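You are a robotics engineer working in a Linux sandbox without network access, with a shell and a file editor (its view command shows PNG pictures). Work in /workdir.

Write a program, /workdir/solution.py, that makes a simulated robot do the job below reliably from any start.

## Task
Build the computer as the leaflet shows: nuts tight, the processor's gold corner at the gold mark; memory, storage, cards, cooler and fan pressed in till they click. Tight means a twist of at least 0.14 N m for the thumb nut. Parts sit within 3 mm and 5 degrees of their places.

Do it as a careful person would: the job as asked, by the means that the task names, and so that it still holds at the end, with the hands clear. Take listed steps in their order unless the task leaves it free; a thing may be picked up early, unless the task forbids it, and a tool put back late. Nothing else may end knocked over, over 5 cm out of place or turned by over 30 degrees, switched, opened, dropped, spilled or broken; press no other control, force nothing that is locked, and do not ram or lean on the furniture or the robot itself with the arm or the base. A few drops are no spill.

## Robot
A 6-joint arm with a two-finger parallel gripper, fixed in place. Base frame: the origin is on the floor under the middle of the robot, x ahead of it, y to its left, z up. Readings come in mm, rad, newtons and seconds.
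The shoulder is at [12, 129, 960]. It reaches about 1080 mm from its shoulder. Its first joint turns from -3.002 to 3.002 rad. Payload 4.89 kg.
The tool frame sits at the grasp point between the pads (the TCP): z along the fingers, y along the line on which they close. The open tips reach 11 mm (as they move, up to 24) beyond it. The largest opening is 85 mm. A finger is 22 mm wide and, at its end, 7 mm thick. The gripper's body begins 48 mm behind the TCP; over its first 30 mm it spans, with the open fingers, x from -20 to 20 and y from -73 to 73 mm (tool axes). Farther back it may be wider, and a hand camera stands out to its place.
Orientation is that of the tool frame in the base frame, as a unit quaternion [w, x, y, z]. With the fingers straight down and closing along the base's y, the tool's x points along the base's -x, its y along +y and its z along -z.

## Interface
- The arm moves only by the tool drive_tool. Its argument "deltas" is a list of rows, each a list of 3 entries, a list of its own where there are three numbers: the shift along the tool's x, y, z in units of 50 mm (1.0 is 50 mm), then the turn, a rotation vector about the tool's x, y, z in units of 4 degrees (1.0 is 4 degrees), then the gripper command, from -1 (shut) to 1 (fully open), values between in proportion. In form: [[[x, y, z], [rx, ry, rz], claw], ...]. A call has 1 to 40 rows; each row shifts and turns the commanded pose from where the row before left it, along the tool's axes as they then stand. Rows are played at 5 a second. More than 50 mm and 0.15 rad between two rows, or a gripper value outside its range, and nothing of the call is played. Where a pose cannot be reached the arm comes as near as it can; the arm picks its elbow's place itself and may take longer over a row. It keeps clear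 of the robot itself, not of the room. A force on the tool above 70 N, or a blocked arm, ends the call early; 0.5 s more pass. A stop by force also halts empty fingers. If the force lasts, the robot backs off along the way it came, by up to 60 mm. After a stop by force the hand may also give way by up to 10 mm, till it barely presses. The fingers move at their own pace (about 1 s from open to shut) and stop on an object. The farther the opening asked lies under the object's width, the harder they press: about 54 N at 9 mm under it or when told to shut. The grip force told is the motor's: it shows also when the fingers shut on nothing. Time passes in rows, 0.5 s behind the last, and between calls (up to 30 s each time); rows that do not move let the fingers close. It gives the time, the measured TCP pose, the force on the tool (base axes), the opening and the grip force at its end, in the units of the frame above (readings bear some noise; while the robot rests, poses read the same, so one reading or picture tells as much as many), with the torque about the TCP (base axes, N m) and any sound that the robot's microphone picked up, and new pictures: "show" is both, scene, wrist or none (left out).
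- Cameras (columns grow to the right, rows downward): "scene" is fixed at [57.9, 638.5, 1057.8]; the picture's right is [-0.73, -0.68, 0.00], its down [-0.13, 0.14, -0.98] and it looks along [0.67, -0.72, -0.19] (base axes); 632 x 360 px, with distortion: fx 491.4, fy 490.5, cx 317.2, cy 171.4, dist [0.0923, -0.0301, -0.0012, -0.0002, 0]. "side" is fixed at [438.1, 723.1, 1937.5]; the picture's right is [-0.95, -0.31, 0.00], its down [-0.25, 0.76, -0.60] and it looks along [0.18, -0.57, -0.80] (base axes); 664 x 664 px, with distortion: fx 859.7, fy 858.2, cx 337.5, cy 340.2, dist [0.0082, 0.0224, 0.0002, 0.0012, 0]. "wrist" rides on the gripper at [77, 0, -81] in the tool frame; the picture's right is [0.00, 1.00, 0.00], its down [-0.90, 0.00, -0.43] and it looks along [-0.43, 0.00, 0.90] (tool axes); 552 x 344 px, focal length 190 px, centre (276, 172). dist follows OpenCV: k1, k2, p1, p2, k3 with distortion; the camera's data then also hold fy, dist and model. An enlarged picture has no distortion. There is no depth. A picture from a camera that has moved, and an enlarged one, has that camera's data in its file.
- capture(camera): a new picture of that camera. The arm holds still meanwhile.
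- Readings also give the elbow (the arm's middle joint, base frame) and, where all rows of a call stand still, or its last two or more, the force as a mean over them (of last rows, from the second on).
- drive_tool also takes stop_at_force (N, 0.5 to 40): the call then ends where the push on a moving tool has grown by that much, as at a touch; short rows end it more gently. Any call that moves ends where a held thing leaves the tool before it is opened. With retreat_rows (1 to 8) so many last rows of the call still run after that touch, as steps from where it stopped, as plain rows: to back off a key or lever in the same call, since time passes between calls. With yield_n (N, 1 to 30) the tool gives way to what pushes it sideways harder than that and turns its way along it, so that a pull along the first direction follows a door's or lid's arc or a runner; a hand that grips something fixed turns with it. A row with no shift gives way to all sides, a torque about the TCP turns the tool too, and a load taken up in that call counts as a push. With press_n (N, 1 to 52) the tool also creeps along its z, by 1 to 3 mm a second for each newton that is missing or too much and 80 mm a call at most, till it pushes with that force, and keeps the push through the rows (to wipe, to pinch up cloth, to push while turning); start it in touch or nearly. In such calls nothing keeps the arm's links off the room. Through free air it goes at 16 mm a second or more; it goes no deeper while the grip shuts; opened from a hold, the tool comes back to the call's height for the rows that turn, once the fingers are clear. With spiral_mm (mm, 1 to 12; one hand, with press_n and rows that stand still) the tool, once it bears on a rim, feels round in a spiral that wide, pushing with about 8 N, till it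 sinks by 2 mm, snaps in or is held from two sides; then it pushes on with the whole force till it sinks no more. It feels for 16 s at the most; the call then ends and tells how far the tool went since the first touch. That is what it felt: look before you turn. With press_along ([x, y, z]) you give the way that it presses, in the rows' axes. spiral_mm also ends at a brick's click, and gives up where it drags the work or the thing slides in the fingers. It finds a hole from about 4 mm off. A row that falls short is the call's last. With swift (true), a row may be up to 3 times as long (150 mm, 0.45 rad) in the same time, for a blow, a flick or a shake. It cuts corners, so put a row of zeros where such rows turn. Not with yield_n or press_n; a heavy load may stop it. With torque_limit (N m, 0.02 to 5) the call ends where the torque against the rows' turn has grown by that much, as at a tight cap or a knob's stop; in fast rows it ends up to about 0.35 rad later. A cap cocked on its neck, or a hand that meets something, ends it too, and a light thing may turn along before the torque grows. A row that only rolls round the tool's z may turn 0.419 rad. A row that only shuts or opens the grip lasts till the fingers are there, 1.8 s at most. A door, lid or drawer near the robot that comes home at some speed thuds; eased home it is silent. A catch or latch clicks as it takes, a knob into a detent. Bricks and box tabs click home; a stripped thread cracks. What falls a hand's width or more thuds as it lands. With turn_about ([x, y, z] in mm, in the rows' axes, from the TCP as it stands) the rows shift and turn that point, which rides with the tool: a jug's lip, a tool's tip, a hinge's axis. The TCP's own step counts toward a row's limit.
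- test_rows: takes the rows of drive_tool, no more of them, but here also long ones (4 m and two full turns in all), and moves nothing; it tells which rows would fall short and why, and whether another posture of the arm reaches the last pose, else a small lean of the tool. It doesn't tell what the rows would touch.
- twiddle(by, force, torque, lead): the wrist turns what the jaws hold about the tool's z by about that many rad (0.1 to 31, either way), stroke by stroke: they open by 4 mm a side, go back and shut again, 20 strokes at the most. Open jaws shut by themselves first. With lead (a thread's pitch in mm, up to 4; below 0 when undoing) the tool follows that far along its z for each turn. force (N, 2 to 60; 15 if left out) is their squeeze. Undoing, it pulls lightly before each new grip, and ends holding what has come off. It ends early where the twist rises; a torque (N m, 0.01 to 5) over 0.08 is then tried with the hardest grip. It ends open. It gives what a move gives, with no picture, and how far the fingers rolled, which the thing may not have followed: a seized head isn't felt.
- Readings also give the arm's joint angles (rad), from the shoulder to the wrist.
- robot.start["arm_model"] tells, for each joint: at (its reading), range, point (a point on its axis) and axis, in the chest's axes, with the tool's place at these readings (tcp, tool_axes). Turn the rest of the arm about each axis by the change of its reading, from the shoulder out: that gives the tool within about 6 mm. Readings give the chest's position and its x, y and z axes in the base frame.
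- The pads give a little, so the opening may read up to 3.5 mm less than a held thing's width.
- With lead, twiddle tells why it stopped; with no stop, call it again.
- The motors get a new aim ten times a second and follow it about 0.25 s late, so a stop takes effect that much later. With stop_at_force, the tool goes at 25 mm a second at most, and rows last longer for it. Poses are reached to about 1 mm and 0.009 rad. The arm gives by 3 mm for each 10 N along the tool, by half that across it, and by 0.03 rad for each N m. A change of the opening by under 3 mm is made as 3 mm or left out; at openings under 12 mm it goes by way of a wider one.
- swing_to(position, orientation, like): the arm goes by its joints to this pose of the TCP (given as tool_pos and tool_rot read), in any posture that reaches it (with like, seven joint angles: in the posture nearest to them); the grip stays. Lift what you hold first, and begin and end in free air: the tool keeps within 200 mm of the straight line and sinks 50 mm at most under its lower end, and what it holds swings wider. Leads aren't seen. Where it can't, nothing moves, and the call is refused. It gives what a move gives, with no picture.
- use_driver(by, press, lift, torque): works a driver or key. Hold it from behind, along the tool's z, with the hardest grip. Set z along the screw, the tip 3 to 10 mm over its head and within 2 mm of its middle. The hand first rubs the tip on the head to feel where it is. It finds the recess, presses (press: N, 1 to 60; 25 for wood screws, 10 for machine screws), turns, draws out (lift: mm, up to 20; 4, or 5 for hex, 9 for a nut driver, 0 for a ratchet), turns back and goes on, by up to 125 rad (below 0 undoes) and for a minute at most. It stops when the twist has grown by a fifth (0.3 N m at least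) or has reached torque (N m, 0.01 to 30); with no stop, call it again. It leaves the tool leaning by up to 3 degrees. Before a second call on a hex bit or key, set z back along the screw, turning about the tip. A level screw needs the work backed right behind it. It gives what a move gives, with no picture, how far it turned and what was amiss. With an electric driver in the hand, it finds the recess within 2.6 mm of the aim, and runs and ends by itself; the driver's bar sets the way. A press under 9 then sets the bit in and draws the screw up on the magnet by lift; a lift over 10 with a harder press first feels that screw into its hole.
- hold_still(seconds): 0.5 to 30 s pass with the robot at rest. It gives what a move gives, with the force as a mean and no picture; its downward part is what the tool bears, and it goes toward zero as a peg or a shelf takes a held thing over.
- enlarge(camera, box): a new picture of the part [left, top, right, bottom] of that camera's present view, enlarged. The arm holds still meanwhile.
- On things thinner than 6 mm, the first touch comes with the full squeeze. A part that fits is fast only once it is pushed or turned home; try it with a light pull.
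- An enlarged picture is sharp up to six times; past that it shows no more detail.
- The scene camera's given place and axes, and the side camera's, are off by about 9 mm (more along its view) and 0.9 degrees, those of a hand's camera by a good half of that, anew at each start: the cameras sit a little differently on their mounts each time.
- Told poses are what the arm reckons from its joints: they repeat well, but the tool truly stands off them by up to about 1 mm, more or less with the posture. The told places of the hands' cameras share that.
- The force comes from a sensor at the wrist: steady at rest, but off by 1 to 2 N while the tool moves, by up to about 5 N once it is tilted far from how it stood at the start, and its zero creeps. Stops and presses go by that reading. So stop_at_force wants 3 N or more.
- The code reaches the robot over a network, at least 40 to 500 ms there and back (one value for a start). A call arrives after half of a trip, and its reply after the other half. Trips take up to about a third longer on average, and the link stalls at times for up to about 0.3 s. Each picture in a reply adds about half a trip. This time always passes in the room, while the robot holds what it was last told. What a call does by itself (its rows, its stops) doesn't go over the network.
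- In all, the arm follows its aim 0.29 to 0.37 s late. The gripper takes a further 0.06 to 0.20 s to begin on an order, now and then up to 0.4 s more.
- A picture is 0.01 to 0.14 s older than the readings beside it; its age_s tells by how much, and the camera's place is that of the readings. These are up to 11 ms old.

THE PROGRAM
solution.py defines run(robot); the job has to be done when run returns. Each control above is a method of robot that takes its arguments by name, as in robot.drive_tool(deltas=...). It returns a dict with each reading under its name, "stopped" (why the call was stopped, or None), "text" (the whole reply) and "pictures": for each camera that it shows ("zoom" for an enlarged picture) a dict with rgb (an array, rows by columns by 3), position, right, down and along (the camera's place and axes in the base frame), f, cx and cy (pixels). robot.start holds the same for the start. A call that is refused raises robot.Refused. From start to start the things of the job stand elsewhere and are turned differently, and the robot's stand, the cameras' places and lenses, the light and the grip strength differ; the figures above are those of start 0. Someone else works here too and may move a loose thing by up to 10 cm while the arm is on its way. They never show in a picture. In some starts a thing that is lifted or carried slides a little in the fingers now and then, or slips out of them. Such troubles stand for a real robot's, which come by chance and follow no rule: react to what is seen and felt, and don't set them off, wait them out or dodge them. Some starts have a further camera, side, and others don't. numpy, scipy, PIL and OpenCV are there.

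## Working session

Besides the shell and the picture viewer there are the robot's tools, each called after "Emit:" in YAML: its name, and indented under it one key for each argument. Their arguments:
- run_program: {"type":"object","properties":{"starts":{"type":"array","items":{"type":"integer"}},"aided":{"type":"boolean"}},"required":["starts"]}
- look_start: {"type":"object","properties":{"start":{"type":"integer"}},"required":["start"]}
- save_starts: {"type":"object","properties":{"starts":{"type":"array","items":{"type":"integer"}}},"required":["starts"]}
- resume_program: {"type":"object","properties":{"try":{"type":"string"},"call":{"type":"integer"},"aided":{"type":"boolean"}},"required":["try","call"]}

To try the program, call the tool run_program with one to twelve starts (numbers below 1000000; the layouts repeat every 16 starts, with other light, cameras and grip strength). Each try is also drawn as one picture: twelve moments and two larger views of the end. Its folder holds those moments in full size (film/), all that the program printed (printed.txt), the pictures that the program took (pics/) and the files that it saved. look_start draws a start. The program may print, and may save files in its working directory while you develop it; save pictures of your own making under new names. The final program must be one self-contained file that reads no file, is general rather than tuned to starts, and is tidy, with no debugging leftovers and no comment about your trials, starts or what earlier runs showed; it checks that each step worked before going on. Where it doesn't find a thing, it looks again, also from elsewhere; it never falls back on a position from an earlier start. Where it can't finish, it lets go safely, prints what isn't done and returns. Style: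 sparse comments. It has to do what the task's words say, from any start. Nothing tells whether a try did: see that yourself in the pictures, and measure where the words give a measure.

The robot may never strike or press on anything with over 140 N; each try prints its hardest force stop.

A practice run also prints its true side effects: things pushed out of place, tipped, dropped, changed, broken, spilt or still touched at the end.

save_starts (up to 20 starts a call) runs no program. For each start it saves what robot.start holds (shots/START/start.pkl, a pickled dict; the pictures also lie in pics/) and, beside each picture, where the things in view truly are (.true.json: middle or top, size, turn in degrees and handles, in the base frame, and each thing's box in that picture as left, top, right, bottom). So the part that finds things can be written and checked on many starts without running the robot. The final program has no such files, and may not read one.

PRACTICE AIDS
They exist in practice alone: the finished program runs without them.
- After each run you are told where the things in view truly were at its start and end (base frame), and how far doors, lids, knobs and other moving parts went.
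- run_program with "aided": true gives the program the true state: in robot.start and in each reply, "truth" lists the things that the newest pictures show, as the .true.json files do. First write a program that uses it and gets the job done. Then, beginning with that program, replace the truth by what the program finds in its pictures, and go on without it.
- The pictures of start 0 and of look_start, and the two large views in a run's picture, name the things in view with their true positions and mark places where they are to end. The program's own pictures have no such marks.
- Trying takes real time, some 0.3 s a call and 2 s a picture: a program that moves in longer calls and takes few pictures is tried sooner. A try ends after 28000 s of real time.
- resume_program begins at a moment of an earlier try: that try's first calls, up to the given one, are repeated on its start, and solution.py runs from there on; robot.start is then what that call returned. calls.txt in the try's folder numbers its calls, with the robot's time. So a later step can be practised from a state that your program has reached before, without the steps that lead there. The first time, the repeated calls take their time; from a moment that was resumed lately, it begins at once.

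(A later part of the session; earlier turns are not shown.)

```bash
cd /workdir; ls; wc -l src/*.py
```

```text
__pycache__
cal
dev.py
edit.py
exp
exp_head.py
mk.sh
ov.py
pics
runs
shots
show.sh
show2.sh
solution.py
src
start0
tr.py
util.py
   87 src/a_base.py
  371 src/b_vision.py
  194 src/c_parts.py
  232 src/d_arm.py
  145 src/e_bench.py
  134 src/f_grips.py
  230 src/g_hands.py
  154 src/h_job.py
   52 src/z_dev.py
 1599 total
```

```bash
cd /workdir; cat src/a_base.py src/b_vision.py
```

```text
"""Builds the computer of the leaflet. Lengths are in mm, angles in rad, poses are 4x4 matrices."""
import copy
import functools

import cv2
import numpy as np
from scipy.spatial.transform import Rotation

X, Y, Z = np.eye(3)
DEG = np.pi / 180


class Failed(Exception):
    """A step that could not be done."""


class Lost(Failed):
    """The held part has left the jaws."""


def unit(v):
    return v / np.linalg.norm(v, axis=-1, keepdims=True)


def cross(a, b):
    return np.array([a[1] * b[2] - a[2] * b[1], a[2] * b[0] - a[0] * b[2], a[0] * b[1] - a[1] * b[0]])


def pose(p=(0, 0, 0), rotation=None):
    T = np.eye(4)
    T[:3, 3] = p
    if rotation is not None:
        T[:3, :3] = rotation
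    return T


def shift(x=0.0, y=0.0, z=0.0):
    return pose((x, y, z))


def turn(axis, angle=1.0):
    return pose(rotation=Rotation.from_rotvec(np.asarray(axis, float) * angle).as_matrix())


def flat(x, y, z, yaw):
    return shift(x, y, z) @ turn(Z, yaw)


def inv(T):
    return pose(-T[:3, :3].T @ T[:3, 3], T[:3, :3].T)


def apply(T, points):
    return np.asarray(points, float) @ T[:3, :3].T + T[:3, 3]


def nudge(six):
    return pose(six[:3], Rotation.from_rotvec(six[3:]).as_matrix())


def as_six(T):
    return np.r_[T[:3, 3], Rotation.from_matrix(T[:3, :3]).as_rotvec()]


def yaw_of(T):
    return np.arctan2(T[1, 0], T[0, 0])


def wrap(angle, period=2 * np.pi):
    return (angle + period / 2) % period - period / 2


def gap(A, B):
    """Distance and angle between two poses."""
    d = as_six(inv(A) @ B)
    return np.linalg.norm(d[:3]), np.linalg.norm(d[3:])


def raised(T, height):
    return shift(z=height) @ T


def blend(A, B, t):
    rotation = A[:3, :3] @ Rotation.from_rotvec(as_six(inv(A) @ B)[3:] * t).as_matrix()
    return pose(A[:3, 3] * (1 - t) + B[:3, 3] * t, rotation)


# ---------------------------------------------------------------- models and pictures

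RED, BROWN, COPPER, GOLD, GREEN, BLUE, BLACK, DARK, PALE = range(9)


class Shape:
    """Edge samples of a part, spots of known colour, and the boxes that make up its body."""

    def __init__(self, step=2.0):
        self.step = step
        self.points, self.tangents, self.bulge = np.zeros((0, 3)), np.zeros((0, 3)), np.zeros(0)
        self.low, self.high = np.zeros((0, 3)), np.zeros((0, 3))
        self.spots, self.colours = np.zeros((0, 3)), np.zeros(0, int)

    def add(self, points, tangents, bulge=0.0):
        self.points = np.vstack([self.points, points])
        self.tangents = np.vstack([self.tangents, np.broadcast_to(tangents, points.shape)])
        self.bulge = np.r_[self.bulge, np.full(len(points), bulge)]
        return self

    def line(self, a, b, bulge=0.0):
        a, b = np.array(a, float), np.array(b, float)
        length = np.linalg.norm(b - a)
        if length > 2.5:
            t = np.linspace(1 / length, 1 - 1 / length, max(2, int(length / self.step)))
            self.add(a + t[:, None] * (b - a), (b - a) / length, bulge)
        return self

    def loop(self, corners):
        for a, b in zip(corners, corners[1:] + corners[:1]):
            self.line(a, b)
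        return self

    def rect(self, x0, x1, y0, y1, z):
        return self.loop([(x0, y0, z), (x1, y0, z), (x1, y1, z), (x0, y1, z)])

    def circle(self, centre, radius, u=X, v=Y):
        a = np.linspace(0, 2 * np.pi, max(16, int(2 * np.pi * radius / self.step)), endpoint=False)[:, None]
        return self.add(centre + radius * (np.cos(a) * u + np.sin(a) * v), np.cos(a) * v - np.sin(a) * u)

    def solid(self, x0, x1, y0, y1, z0, z1):
        self.low = np.vstack([self.low, (x0, y0, z0)])
        self.high = np.vstack([self.high, (x1, y1, z1)])
        return self

    def box(self, x0, x1, y0, y1, z0, z1, foot=True):
        self.rect(x0, x1, y0, y1, z1)
        if foot:
            self.rect(x0, x1, y0, y1, z0)
        for x in (x0, x1):
            for y in (y0, y1):
                self.line((x, y, z0), (x, y, z1))
        return self.solid(x0, x1, y0, y1, z0, z1)

    def walls(self, x, y, dx, dy, wall, z0, z1):
        """A rim around an opening that reaches dx and dy either way from (x, y)."""
        x0, x1, y0, y1 = x - dx - wall, x + dx + wall, y - dy - wall, y + dy + wall
        self.rect(x0, x1, y0, y1, z1).rect(x0, x1, y0, y1, z0).rect(x - dx, x + dx, y - dy, y + dy, z1)
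        self.solid(x0, x - dx, y0, y1, z0, z1).solid(x + dx, x1, y0, y1, z0, z1)
        return self.solid(x0, x1, y0, y - dy, z0, z1).solid(x0, x1, y + dy, y1, z0, z1)

    def rod(self, x, y, z0, z1, radius):
        for bulge in (radius, -radius):
            self.line((x, y, z0), (x, y, z1), bulge)
        return self

    def drum(self, x, y, z0, z1, radius, foot=True):
        self.rod(x, y, z0, z1, radius).circle((x, y, z1), radius)
        if foot:
            self.circle((x, y, z0), radius)
        for a in np.radians([15, 35, 55, 75]):
            dx, dy = radius * np.cos(a), radius * np.sin(a)
            self.solid(x - dx, x + dx, y - dy, y + dy, z0, z1)
        return self

    def paint(self, colour, xs, ys, zs):
        spots = np.stack(np.meshgrid(xs, ys, zs), -1).reshape(-1, 3)
        self.spots, self.colours = np.vstack([self.spots, spots]), np.r_[self.colours, np.full(len(spots), colour)]
        return self

    def include(self, other, offset):
        for name in ('points', 'low', 'high', 'spots'):
            setattr(self, name, np.vstack([getattr(self, name), getattr(other, name) + offset]))
        for name in ('tangents', 'bulge', 'colours'):
            setattr(self, name, np.concatenate([getattr(self, name), getattr(other, name)]))
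        return self

    def corners(self, T):
        mix = np.array(list(np.ndindex(2, 2, 2)))[:, None]
        return apply(T, (self.low * mix + self.high * (1 - mix)).reshape(-1, 3))

    def boxes(self, T):
        """Rows of centre, three axes and half sizes, for the solids at this pose."""
        axes = np.broadcast_to(T[:3, :3].T, (len(self.low), 3, 3))
        centres, halves = apply(T, (self.low + self.high) / 2), (self.high - self.low) / 2
        return np.concatenate([centres[:, None], axes, halves[:, None]], 1)

    def hides(self, eye, points, margin=-0.15):
        """Which of the points are out of sight from the eye, all in the shape's frame."""
        if not len(self.low) or not len(points):
            return np.zeros(len(points), bool)
        ray = (points - eye)[:, None, :]
        ray = np.where(np.abs(ray) < 1e-9, 1e-9, ray)
        a, b = (self.low - margin - eye) / ray, (self.high + margin - eye) / ray
        near, far = np.minimum(a, b).max(2), np.maximum(a, b).min(2)
        return ((near < far) & (near < 1) & (far > 0)).any(1)


class View:
    """A picture with its camera. The mount corrects the camera's told place, white its colour cast."""

    def __init__(self, picture, tool, width, mount, white):
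        self.rgb = np.ascontiguousarray(picture['rgb'])
        self.f, self.centre = float(picture['f']), np.float32([picture['cx'], picture['cy']]) - 0.5
        axes = np.stack([picture[k] for k in ('right', 'down', 'along')], 1).astype(float)
        self.told = pose(picture['position'], Rotation.from_matrix(axes).as_matrix())
        self.tool, self.width, self.mount, self.white = tool, width, mount, white
        self.size = np.array(self.rgb.shape[1::-1])
        self.blurred = {}

    @property
    def camera(self):
        return self.told @ self.mount

    def from_tool(self):
        """The same view in the tool's frame, in which a held part stands still."""
        view = copy.copy(self)
        view.told, view.tool = inv(self.tool) @ self.told, np.eye(4)
        return view

    def pixels(self, local):
        return self.f * local[..., :2] / np.maximum(local[..., 2:], 1) + self.centre

    def project(self, points):
        return self.pixels(apply(inv(self.camera), points))

    def on_level(self, uv, z):
        camera = self.camera
        uv = (np.asarray(uv, float) - self.centre) / self.f
        ray = np.concatenate([uv, np.ones(uv.shape[:-1] + (1,))], -1) @ camera[:3, :3].T
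        return camera[:3, 3] + ray * (z - camera[2, 3]) / ray[..., 2:]

    def inside(self, uv, border=0):
        u, v, (right, bottom) = uv[..., 0], uv[..., 1], self.size - 1 - border
        return (u >= border) & (v >= border) & (u <= right) & (v <= bottom)

    def sample(self, uv, blur=0.7):
        """Colours at these pixels, on a scale that lifts the dark ones."""
        if blur not in self.blurred:
            self.blurred[blur] = cv2.GaussianBlur(16 * np.sqrt(self.rgb.astype(np.float32) + 8), (0, 0), blur)
        flat_uv = uv.reshape(-1, 2).astype(np.float32)
        grid = np.zeros((-(-len(flat_uv) // 1024) * 1024, 2), np.float32)
        grid[:len(flat_uv)] = flat_uv
        colours = cv2.remap(self.blurred[blur], grid.reshape(-1, 1024, 2), None, cv2.INTER_LINEAR,
                            borderMode=cv2.BORDER_REPLICATE)
        return colours.reshape(-1, 3)[:len(flat_uv)].reshape(uv.shape[:-1] + (3,))

    def masks(self):
        rgb = cv2.GaussianBlur(self.rgb / (255 * self.white), (0, 0), 0.7).astype(np.float32)
        hue, rich, bright = cv2.split(cv2.cvtColor(rgb, cv2.COLOR_RGB2HSV))
        hue, usual = (hue + 30) % 360 - 30, np.percentile(bright, 65)
        rich = rich * (bright > 0.06)
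        bands = [(-20, 6, 0.3), (2, 17, 0.3), (12, 35, 0.35), (33, 68, 0.22), (100, 175, 0.22), (190, 250, 0.28)]
        masks = [(hue > low) & (hue < high) & (rich > least) for low, high, least in bands]
        masks += [(bright < share * usual) & (rich < 0.4) for share in (0.45, 0.72)]
        return np.array(masks + [(bright > 0.95 * usual) & (rich < 0.25)])

    def coloured(self, uv, colours):
        u, v = np.moveaxis(np.clip(np.rint(uv), 0, self.size - 1).astype(int), -1, 0)
        return self.masks[colours, v, u] & self.inside(uv)

    def blobs(self, colour, level, least, most):
        """Middles, on that level, of the patches of a colour whose area lies between least and most."""
        mask = self.masks[colour].astype(np.uint8)
        scale = (self.camera[2, 3] - level) / self.f
        kernel = np.ones((1 + 2 * int(np.sqrt(least) / scale / 8),) * 2, np.uint8)
        mask = cv2.morphologyEx(cv2.morphologyEx(mask, cv2.MORPH_CLOSE, kernel), cv2.MORPH_OPEN, kernel)
        found = []
        for contour in cv2.findContours(mask, cv2.RETR_LIST, cv2.CHAIN_APPROX_NONE)[0]:
            if len(contour) < 5 or cv2.contourArea(contour, True) > 0:
                continue
            rim = self.on_level(contour[:, 0], level)
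            if np.all((rim - self.camera[:3, 3]) @ self.camera[:3, 2] > 0):
                middle, sides, _ = cv2.minAreaRect(rim[:, :2].astype(np.float32))
                if least < (sides[0] + scale) * (sides[1] + scale) < most:
                    found.append(np.r_[middle, level])
        return found

    def blocked(self, points, others=()):
        """Which points the hand or the other (shape, pose) pairs cover."""
        hidden = np.zeros(len(points), bool)
        for shape, T, margin in [(hand_shape(round(self.width)), self.tool, 0.3)] + [(s, T, -0.1) for s, T in others]:
            back = inv(T)
            hidden |= shape.hides(apply(back, self.camera[:3, 3]), apply(back, points), margin)
        return hidden

    def outline(self, shape, T, others=()):
        """The shape's edge points and tangents that this view should show, in the shape's frame."""
        eye = apply(inv(T), self.camera[:3, 3])
        side = np.cross(shape.tangents, unit(shape.points - eye))
        slant = np.linalg.norm(side, axis=1)
        points = shape.points + shape.bulge[:, None] * side / np.maximum(slant, 1e-6)[:, None]
        local = apply(inv(self.camera) @ T, points)
        keep = np.flatnonzero(self.inside(self.pixels(local), 4) & (local[:, 2] > 20) & (slant > 0.25))
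        keep = keep[~shape.hides(eye, points[keep])]
        keep = keep[~self.blocked(apply(T, points[keep]), others)]
        return points[keep], shape.tangents[keep]

    def spots(self, shape, T, others=()):
        """The shape's coloured spots that this view should show, and their colours."""
        local = apply(inv(self.camera) @ T, shape.spots)
        keep = self.inside(self.pixels(local), 2) & (local[:, 2] > 20)
        keep &= ~shape.hides(apply(inv(T), self.camera[:3, 3]), shape.spots)
        keep &= ~self.blocked(apply(T, shape.spots), others)
        return shape.spots[keep], shape.colours[keep]

    def edges_near(self, T, points, tangents, reach):
        """Pixel, normal, mm per pixel, and offsets and strengths of the edges that cross each normal."""
        to_camera = inv(self.camera) @ T
        local = apply(to_camera, points)
        uv = self.pixels(local)
        along = unit(self.pixels(apply(to_camera, points + 0.2 * tangents)) - uv)
        normal = along[:, ::-1] * (1, -1)
        scale = local[:, 2] / self.f
        half = int(np.clip(reach / np.median(scale), 3, 60)) + 2
        steps = np.arange(-half, half + 1.0)
        spread = np.linspace(-1, 1, 5)[:, None] * np.clip(0.7 / np.median(scale), 1, 4)
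        profile = self.sample(uv[:, None, None] + steps[:, None, None] * normal[:, None, None]
                              + spread * along[:, None, None]).mean(2)
        slope = np.linalg.norm(profile[:, 2:] - profile[:, :-2], axis=2) / 2
        a, b, c = slope[:, :-2], slope[:, 1:-1], slope[:, 2:]
        peak = (b > a) & (b >= c) & (b > 2.0)
        offset = steps[2:-2] + 0.5 * (a - c) / np.minimum(a - 2 * b + c, -1e-6)
        peak &= self.inside(uv[:, None] + offset[..., None] * normal[:, None], 1.5)
        return uv, normal, scale, offset, np.where(peak, b, 0)


PLANAR = (50, 50, 1e-3, 1e-6, 1e-6, 1)
LEVEL = (50, 50, 2, 1e-6, 1e-6, 1)


class Fit:
    """A shape's pose, fitted to the edges in some views. Slack is how far each of its six coordinates may stray."""

    def __init__(self, shape, T, views, slack=PLANAR, others=(), frame=None):
        self.shape, self.T, self.views, self.others = shape, T, views, others
        self.frame = np.eye(4) if frame is None else frame
        self.start, self.slack = T, np.array(slack, float)
        self.seen, self.support, self.sigma = 0, 0.0, np.full(6, np.inf)

    def measure(self, reach):
        self.marks = []
        for view in self.views:
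            points, tangents = view.outline(self.shape, self.T, self.others)
            if len(points):
                self.marks.append((view, points) + view.edges_near(self.T, points, tangents, reach))

    def equations(self, width):
        """Normal equations for the pose (first six) and the camera's mount (last six)."""
        H, g, self.hits = np.zeros((12, 12)), np.zeros(12), []
        for view, points, uv, normal, scale, offset, strength in self.marks:
            to_camera = inv(view.camera) @ self.T
            local = apply(to_camera, points)
            miss = (offset - ((view.pixels(local) - uv) * normal).sum(1)[:, None]) * scale[:, None]
            spread = np.maximum(width, 0.7 * scale)[:, None]
            weight = strength / (strength + 6) * np.exp(-0.5 * (miss / spread) ** 2)
            rows = np.arange(len(points))
            best = weight.argmax(1)
            miss, weight = miss[rows, best], weight[rows, best]
            pull = np.c_[normal, -(normal * local[:, :2]).sum(1) / local[:, 2]]
            own = pull @ to_camera[:3, :3] @ self.frame[:3, :3]
            J = np.c_[own, np.cross(apply(inv(self.frame), points), own), -pull, -np.cross(local, pull)]
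            trust = weight / np.maximum(0.5, 1.5 * scale) ** 2
            H += J.T @ (J * trust[:, None])
            g += J.T @ (miss * trust)
            self.hits.append(np.minimum(1, weight / 0.3) * (np.abs(miss) < np.maximum(0.5, 1.2 * scale)))
        self.seen = sum(map(len, self.hits))
        self.support = sum(hits.sum() for hits in self.hits) / max(self.seen, 1)
        strayed = as_six(inv(self.start @ self.frame) @ self.T @ self.frame)
        H[:6, :6] += np.diag(self.slack ** -2)
        g[:6] -= strayed / self.slack ** 2
        return H, g

    def move(self, six):
        self.T = self.T @ self.frame @ nudge(six) @ inv(self.frame)

    def refine(self, widths=(1.0, 0.5, 0.3)):
        for width in widths:
            self.measure(3 * width + 0.5)
            for _ in range(6):
                H, g = self.equations(width)
                self.move(np.linalg.solve(H[:6, :6], g[:6]))
        self.sigma = np.sqrt(np.diag(np.linalg.inv(H[:6, :6])))
        return self

    def colour_match(self):
        hits = [view.coloured(view.project(apply(self.T, spots)), colours)
                for view in self.views for spots, colours in [view.spots(self.shape, self.T, self.others)]]
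        return (np.concatenate(hits).sum() + 0.5) / (sum(map(len, hits)) + 1)

    def quality(self):
        return self.support * np.sqrt(self.colour_match()) * min(1, self.seen / (0.3 * len(self.shape.points)))

    def evidence(self, other):
        """The support among those edges that would show elsewhere in the other fit."""
        total, count = 4.0, 8
        for (view, points, _, normal, scale, _, _), hits in zip(self.marks, self.hits):
            moved = view.project(apply(other.T, points)) - view.project(apply(self.T, points))
            telling = np.abs((moved * normal).sum(1)) * scale > 0.8
            total, count = total + hits[telling].sum(), count + telling.sum()
        return total / count

    def search(self, spans, grain):
        """Moves to the best pose on a grid that reaches spans either way in each of the six coordinates."""
        self.score = 0.0
        sights = [(view, *view.outline(self.shape, self.T, self.others), *view.spots(self.shape, self.T, self.others))
                  for view in self.views]
        sights = [s for s in sights if len(s[1]) > 3]
        if not sights:
            return self
        arm = np.sqrt(np.mean(apply(inv(self.frame), np.vstack([s[1] for s in sights])) ** 2) * 3)
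        axes = [np.linspace(-s, s, 2 * int(np.ceil(s * (arm if k > 2 else 1) / grain)) + 1)
                for k, s in enumerate(spans)]
        grid = np.stack(np.meshgrid(*axes, indexing='ij'), -1).reshape(-1, 6).astype(np.float32)
        turns = Rotation.from_rotvec(grid[:, 3:]).as_matrix().astype(np.float32)
        edges, colour = np.zeros((2, len(grid)))
        total, used, painted = sum(len(s[1]) for s in sights), 0, 0
        for view, points, tangents, spots, colours in sights:
            pick = np.linspace(0, len(points) - 1, min(len(points), 3 + 200 * len(points) // total)).astype(int)
            used, painted = used + len(pick), painted + len(spots)
            to_camera = (inv(view.camera) @ self.T @ self.frame).astype(np.float32)
            points, spots = (apply(inv(self.frame), p).astype(np.float32) for p in (points[pick], spots))
            tangents = (tangents[pick] @ self.frame[:3, :3]).astype(np.float32)
            blur = max(0.8, round(grain * view.f / np.median(apply(to_camera, points)[:, 2])) / 2)
            for i in range(0, len(grid), 500):
                R = (to_camera[:3, :3] @ turns[i:i + 500]).transpose(0, 2, 1)
                origin = (grid[i:i + 500, :3] @ to_camera[:3, :3].T + to_camera[:3, 3])[:, None]
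                local = points @ R + origin
                uv = view.pixels(local)
                along = view.pixels(local + tangents @ R) - uv
                normal = along[..., ::-1] * np.float32([blur, -blur]) / np.hypot(along[..., :1], along[..., 1:] + 1e-6)
                step = view.sample(uv + normal, blur) - view.sample(uv - normal, blur)
                step = np.sqrt(np.einsum('...k,...k', step, step))
                edges[i:i + 500] += (step / (step + 15) * view.inside(uv)).sum(1)
                colour[i:i + 500] += view.coloured(view.pixels(spots @ R + origin), colours).sum(1)
        score = edges / used + 0.4 * colour / (painted + 2)
        self.score = score.max()
        self.move(grid[score.argmax()].astype(float))
        return self


def calibrate(fit, mount):
    """Fits the pose and, in place, the mount that the views share. Each view first finds its edges alone."""
    alone = [Fit(fit.shape, fit.T, [view], (20, 20, 10, 0.02, 0.02, 0.03), fit.others) for view in fit.views]
    alone = [f.search((15, 15, 8, 0, 0, 0.015), 3).refine((2, 1, 0.5)) for f in alone]
    fit.marks = [mark for f in alone if f.support > 0.6 for mark in f.marks]
    slack = np.array([8, 8, 8, 0.02, 0.02, 0.02])
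    for width in (20, 5, 2, 1, 0.5, 0.3):
        if width < 2:
            fit.measure(3 * width + 0.5)
        for _ in range(6):
            H, g = fit.equations(width)
            H[6:, 6:] += np.diag(slack ** -2)
            g[6:] -= as_six(mount) / slack ** 2
            step = np.linalg.solve(H, g)
            fit.move(step[:6])
            mount[:] = mount @ nudge(step[6:])
    return fit
```

```bash
cd /workdir; cat src/c_parts.py
```

```text
# ---------------------------------------------------------------- the parts

STUDS = [(-99, -94), (99, -94), (99, 94), (-99, 94)]
TRAY_HEIGHT, STUD_TOP, SPACER_HEIGHT, BOARD_TOP, PAD_HEIGHT = 10.0, 27.5, 14.0, 1.6, 12.0
BAY, DRIVE_SLOT = (152.5, 0), (207.6, 0)
SOCKET, STORAGE_FRAME, LONG_SLOT, SHORT_SLOT = (-20, 35), (-25, -31.2), (-29.8, -56.3), (-39.9, -97.3)
MEMORY_SLOTS = [(50.3, 25.8), (75.3, 25.8)]


def tray_shape():
    s = Shape(3).rect(-117.5, 226.6, -113, 113, 0).solid(-117.5, 226.6, -113, 113, -TRAY_HEIGHT, 0)
    for x, y in STUDS:
        s.rod(x, y, 1, STUD_TOP - 2, 2.4).solid(x - 2, x + 2, y - 2, y + 2, 0, STUD_TOP)
    s.paint(PALE, (-80, 0, 80), (-90, 0, 90), 0).paint(DARK, (202.3, 213), (-40, -15, 15, 40), 18)
    return s.walls(*BAY, 20.7, 75.6, 2.9, 0, 16).walls(*DRIVE_SLOT, 4.1, 50.6, 2.5, 0, 18)


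def rack_shape():
    s = Shape(3).rect(-95, 95, -85, 85, 0).solid(-95, 95, -85, 85, -3, 0)
    return s.paint(BLUE, (-85, -40, 0, 40, 85), (-80, -48, -5, 40), 0)


def leaflet_shape():
    s = Shape(6).rect(-210, 210, 0, 310, 0).solid(-215, 215, -2, 325, -6, 0)
    return s.paint(PALE, (-206, 206), (20, 60, 120), 0).paint(PALE, np.linspace(-200, 200, 7), 4, 0)


def board_shape():
    s = Shape().rect(-110, 110, -105, 105, BOARD_TOP).solid(-110, 110, -105, 105, 0, BOARD_TOP)
    for x, y in STUDS:
        s.circle((x, y, BOARD_TOP), 3.1)
    s.box(-109.1, -85.3, -44.7, 54.3, BOARD_TOP, 30.7).box(94.3, 105.4, -30, 30, BOARD_TOP, 15.1)
    s.box(36.3, 66, -92.3, -82.3, BOARD_TOP, 9)
    x, y = SOCKET
    s.box(x - 22.6, x + 22.6, y - 26.9, y + 26.9, BOARD_TOP, 4.2).rect(x - 17.1, x + 17.1, y - 20.6, y + 20.6, 4.7)
    s.rect(x - 5, x + 5, y - 6.1, y + 6.1, 4.7)
    for side in (-1, 1):
        s.box(*sorted((x + 19.3 * side, x + 22 * side)), y - 25.7, y + 25.7, 4.2, 6.6, foot=False)
        for end in (y - 25.7, y + 23):
            s.box(*sorted((x + 11.3 * side, x + 19.3 * side)), end, end + 2.7, 4.2, 6.6, foot=False)
        post = x + 34 * side
        s.drum(post, y, BOARD_TOP, 15, 4.9).rod(post, y, 15, 24, 2.5).solid(post - 2, post + 2, y - 2, y + 2, 15, 26)
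    for k in range(8):
        s.circle((-74, 72 - 11 * k, 9.1), 2.9).solid(-76.3, -71.7, 69.7 - 11 * k, 74.3 - 11 * k, BOARD_TOP, 9.1)
    s.walls(*STORAGE_FRAME, 40.5, 11.5, 2, BOARD_TOP, 4)
    s.walls(*LONG_SLOT, 42.5, 1.3, 2.5, BOARD_TOP, 7.8).walls(*SHORT_SLOT, 10.4, 1.2, 2.4, BOARD_TOP, 7.8)
    for slot in MEMORY_SLOTS:
        s.walls(*slot, 1.1, 64.3, 2.5, BOARD_TOP, 8.1)
    s.paint(GOLD, (x - 11, x + 11), (y - 14, y + 14), 4.7).paint(PALE, 100, (-20, 0, 20), 15.1)
    return s.paint(GREEN, (-70, 30, 90), (-75, -48, 100), BOARD_TOP)


def ring_shape(radius, foot, top, colour):
    s = Shape(1).drum(0, 0, foot, top, radius).circle((0, 0, top), 2.9).solid(-4, 4, -4, 4, 0, top)
    face, side = 0.35 * (radius + 2.9), 0.71 * radius
    return s.paint(colour, (-face, face), (-face, face), top).paint(colour, (-side, side), (-side, side), (7, 11))


def processor_shape():
    s = Shape(1).box(-18.6, 18.6, -22.5, 22.5, 0, 1.2).box(-15.5, 15.5, -18.2, 18.2, 1.2, 4.2)
    return s.paint(GREEN, (-12, 0, 12), (-20.6, 20.6), 1.2).paint(GOLD, (-13.5, -12), (-16, -14.5), 4.2)


def pad_shape():
    return Shape(1.5).box(-28, 28, -30.2, 30.2, 0, 1.8).paint(BLUE, (-25, 25), (-27, 0, 27), 1.8)


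def storage_shape():
    s = Shape(2.5).box(-39.9, 39.9, -10.9, 10.9, 0, 6).paint(COPPER, (-35, -12, 12, 35), (-6, -2, 2, 6), 14)
    for y in range(-10, 11, 4):
        s.box(-39.9, 39.9, y - 1, y + 1, 6, 14, foot=False)
    return s


def memory_shape():
    s = Shape(1.5).box(-66.3, 66.3, -2.8, 2.8, 7, 35.5).box(-50, 50, -3.1, 3.1, 29.5, 36)
    s.paint(PALE, (-40, -20, 20, 40), 0, 36).paint(BLUE, (-58, 58), 0, 35.5).paint(BLUE, (-40, 40), (-2.8, 2.8), 20)
    return s.box(-64, 64, -0.7, 0.7, 0, 7)


def cooler_shape():
    s = Shape().box(-20, 20, -22, 22, 0, 5.8).box(-42, 42, -9, 9, 5.8, 8.7).box(-20, 20, -41.4, 41.4, 31.3, 105)
    s.box(20, 48.9, -43, 43, 26.8, 29.8).solid(-11, 11, -20, 20, 8.7, 31.3)
    for side in (-1, 1):
        s.circle((34 * side, 0, 5.8), 3.1).circle((34 * side, 0, 8.7), 3.1)
        s.box(20, 48.9, *sorted((40.5 * side, 43 * side)), 29.8, 64.3, foot=False)
        s.box(46.2, 48.9, *sorted((34.7 * side, 40.5 * side)), 29.8, 64.3, foot=False)
        s.circle((9, 28.5 * side, 105), 3).circle((-9, 28.5 * side, 105), 3)
    s.paint(COPPER, (-12, 0, 12), (-22, 22), 3).paint(COPPER, (-12, 12), (-14, 14), 0)
    s.paint(COPPER, (-9, 9), (-28.5, 28.5), 105)
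    return s.paint(DARK, (27, 42), (-43, 43), (36, 58)).paint(DARK, 35, (-25, 0, 25), (26.8, 29.8))


def fan_shape():
    s = Shape().box(-12.5, 12.5, -39.7, 39.7, -39.7, 39.7)
    s.paint(BROWN, (-12.5, 12.5), (-14, 0, 14), (-14, 0, 14)).paint(PALE, (-12.5, 12.5), (-35, 35), (-35, 35))
    s.paint(PALE, 0, (-25, 25), (-39.7, 39.7)).paint(PALE, 0, (-39.7, 39.7), (-25, 25))
    return s.circle((-12.5, 0, 0), 37.7, Y, Z).circle((12.5, 0, 0), 37.7, Y, Z)


def graphics_shape():
    s = Shape(1.5).box(-50, 85, -0.8, 0.8, 8, 68).box(-44.5, 81.5, -15.5, -0.8, 10, 68).rect(-40, 78, -15.4, -3, 68.2)
    s.paint(COPPER, (-30, 0, 30, 70), -9, 68.2).paint(DARK, (-40, 18, 77), -15.5, (16, 58))
    return s.box(-52, -50, -17.2, 1.5, 8, 77).box(-42, 42, -0.8, 0.8, 0, 8)


def network_shape():
    s = Shape(1).box(-35, 25, -0.8, 0.8, 8, 58).box(-20, 15, -3.8, -0.8, 25, 53)
    s.paint(RED, (-28, 20), (-0.8, 0.8), (20, 35, 50))
    return s.box(-37, -35, -5.8, 1.8, 8, 70).box(-10, 10, -0.8, 0.8, 0, 8)


def drive_shape():
    s = Shape(1.5).box(-49.8, 49.8, -3.5, 3.5, 0, 69.7)
    for y in (-3.5, 3.5):
        s.loop([(-35.3, y, 24.7), (35.3, y, 24.7), (35.3, y, 61.5), (-35.3, y, 61.5)])
    return s.paint(GOLD, (-25, 0, 25), (-3.5, 3.5), 57).paint(DARK, (-43, 43), (-3.5, 3.5), (30, 60))


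def supply_shape():
    s = Shape().box(-19.7, 19.7, -74.8, 74.8, 0, 81.7).paint(DARK, (-12, 12), (-65, -22, 22, 65), 81.7)
    return s.paint(DARK, (-19.7, 19.7), (-65, 65), (15, 70)).paint(DARK, 0, (-74.8, 74.8), (15, 70))


UPRIGHT = np.eye(4)
COOLER_SIDES = [turn(Y, -0.045) @ turn(X, side * 90 * DEG) for side in (-1, 1)]
RACK_PLACES = {'memory stick 1': (0, -68, 0), 'memory stick 2': (0, -28, 0), 'network card': (-65, 18, 0),
               'graphics card': (-15, 73, 0), 'drive': (40, 18, 0)}


class Part:
    """A thing on the bench. Each rest is a way it may lie: its turn, the point whose colour (cue) gives it away,
    and how far that point may be from the patch of colour. Fold is its symmetry about the vertical, 0 if round."""

    def __init__(self, name, shape, cue, area, rests, fold):
        self.name, self.shape, self.cue, self.area, self.rests, self.fold = name, shape, cue, area, rests, fold
        self.kind = name.rstrip(' 1234')
        self.T, self.fixed = None, False
        self.alike = [turn(Z, a) for a in np.linspace(0, 2 * np.pi, fold or 18, endpoint=False)]
        if name == 'fan':
            self.alike = [half @ turn(X, k * np.pi / 2) for half in self.alike for k in range(4)]


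def make_parts():
    parts = [
        Part('tray', tray_shape(), BLACK, (1100, 6000), [(UPRIGHT, (*DRIVE_SLOT, 10), 12)], 1),
        Part('rack', rack_shape(), BLUE, (15000, 60000), [(UPRIGHT, (0, 0, 0), 40)], 1),
        Part('mainboard', board_shape(), GOLD, (700, 3000), [(UPRIGHT, (*SOCKET, 4.7), 6)], 1),
        Part('pad', pad_shape(), BLUE, (300, 8000), [(UPRIGHT, (0, 0, 2), 14)], 2),
        Part('processor', processor_shape(), GOLD, (15, 150), [(UPRIGHT, (-12.5, -15, 4.2), 5)], 1),
        Part('storage module', storage_shape(), COPPER, (900, 5000), [(UPRIGHT, (0, 0, 9), 14)], 2),
        Part('fan', fan_shape(), BROWN, (400, 8000),
             [(turn(Y, 90 * DEG), (-10, 0, 0), 16), (UPRIGHT, (0, 0, 0), 24)], 2),
        Part('power supply', supply_shape(), BLACK, (3000, 45000), [(UPRIGHT, (0, 0, 50), 50)], 2),
        Part('memory stick 1', memory_shape(), BLUE, (2000, 8000), [], 2),
        Part('memory stick 2', memory_shape(), BLUE, (2000, 8000), [], 2),
        Part('network card', network_shape(), RED, (1500, 5000), [], 1),
        Part('graphics card', graphics_shape(), COPPER, (500, 5000), [], 1),
        Part('drive', drive_shape(), GOLD, (300, 2000), [], 2)]
    for k in range(1, 5):
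        parts += [Part(f'nut {k}', ring_shape(10.4, 5.6, 14.8, RED), RED, (120, 1100), [(UPRIGHT, (0, 0, 9), 8)], 0),
                  Part(f'spacer {k}', ring_shape(6.4, 0, SPACER_HEIGHT, GOLD), GOLD, (40, 600),
                       [(UPRIGHT, (0, 0, 8), 6)], 0)]
    parts.append(Part('cooler', cooler_shape(), COPPER, (15, 4000),
                      [(side, (0, 0, 10), 22) for side in COOLER_SIDES]
                      + [(UPRIGHT, (9, 28.5, 105), 6), (UPRIGHT, (0, 0, 8), 22)], 1))
    return {part.name: part for part in parts}


class Seat:
    """Where a part belongs on its base. It meets its guides at depth above that, and is in them below inside."""

    def __init__(self, name, base, T, depth, inside=2.0, clicks=False):
        self.name, self.base, self.T, self.depth, self.inside, self.clicks = name, base, T, depth, inside, clicks


def make_seats():
    """In the order of the leaflet."""
    across, board_level = 90 * DEG, SPACER_HEIGHT + BOARD_TOP
    seats = [Seat(f'spacer {k}', 'tray', shift(*stud), STUD_TOP, 3) for k, stud in enumerate(STUDS, 1)]
    seats.append(Seat('mainboard', 'tray', shift(z=SPACER_HEIGHT), STUD_TOP - SPACER_HEIGHT, 3))
    seats += [Seat(f'nut {k}', 'tray', shift(*stud, board_level), STUD_TOP - board_level, 8.5)
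              for k, stud in enumerate(STUDS, 1)]
    seats.append(Seat('storage module', 'mainboard', shift(*STORAGE_FRAME, BOARD_TOP), 2.4, 1.5, True))
    seats.append(Seat('processor', 'mainboard', shift(*SOCKET, 4.6), 2.0, 1.3))
    seats += [Seat(f'memory stick {k}', 'mainboard', flat(*slot, BOARD_TOP, across), 8.6, 7, True)
              for k, slot in enumerate(MEMORY_SLOTS, 1)]
    return seats + [
        Seat('cooler', 'mainboard', shift(*SOCKET, 8.8), 13.4, 9, True),
        Seat('fan', 'cooler', shift(33.3, 0, 69.5), 34.5, 20, True),
        Seat('network card', 'mainboard', shift(*SHORT_SLOT, BOARD_TOP), 8.6, 7, True),
        Seat('graphics card', 'mainboard', shift(*LONG_SLOT, BOARD_TOP), 8.6, 7, True),
        Seat('drive', 'tray', flat(*DRIVE_SLOT, 0, across), 18.0, 10, True),
        Seat('power supply', 'tray', shift(*BAY), 16.0, 3)]
```

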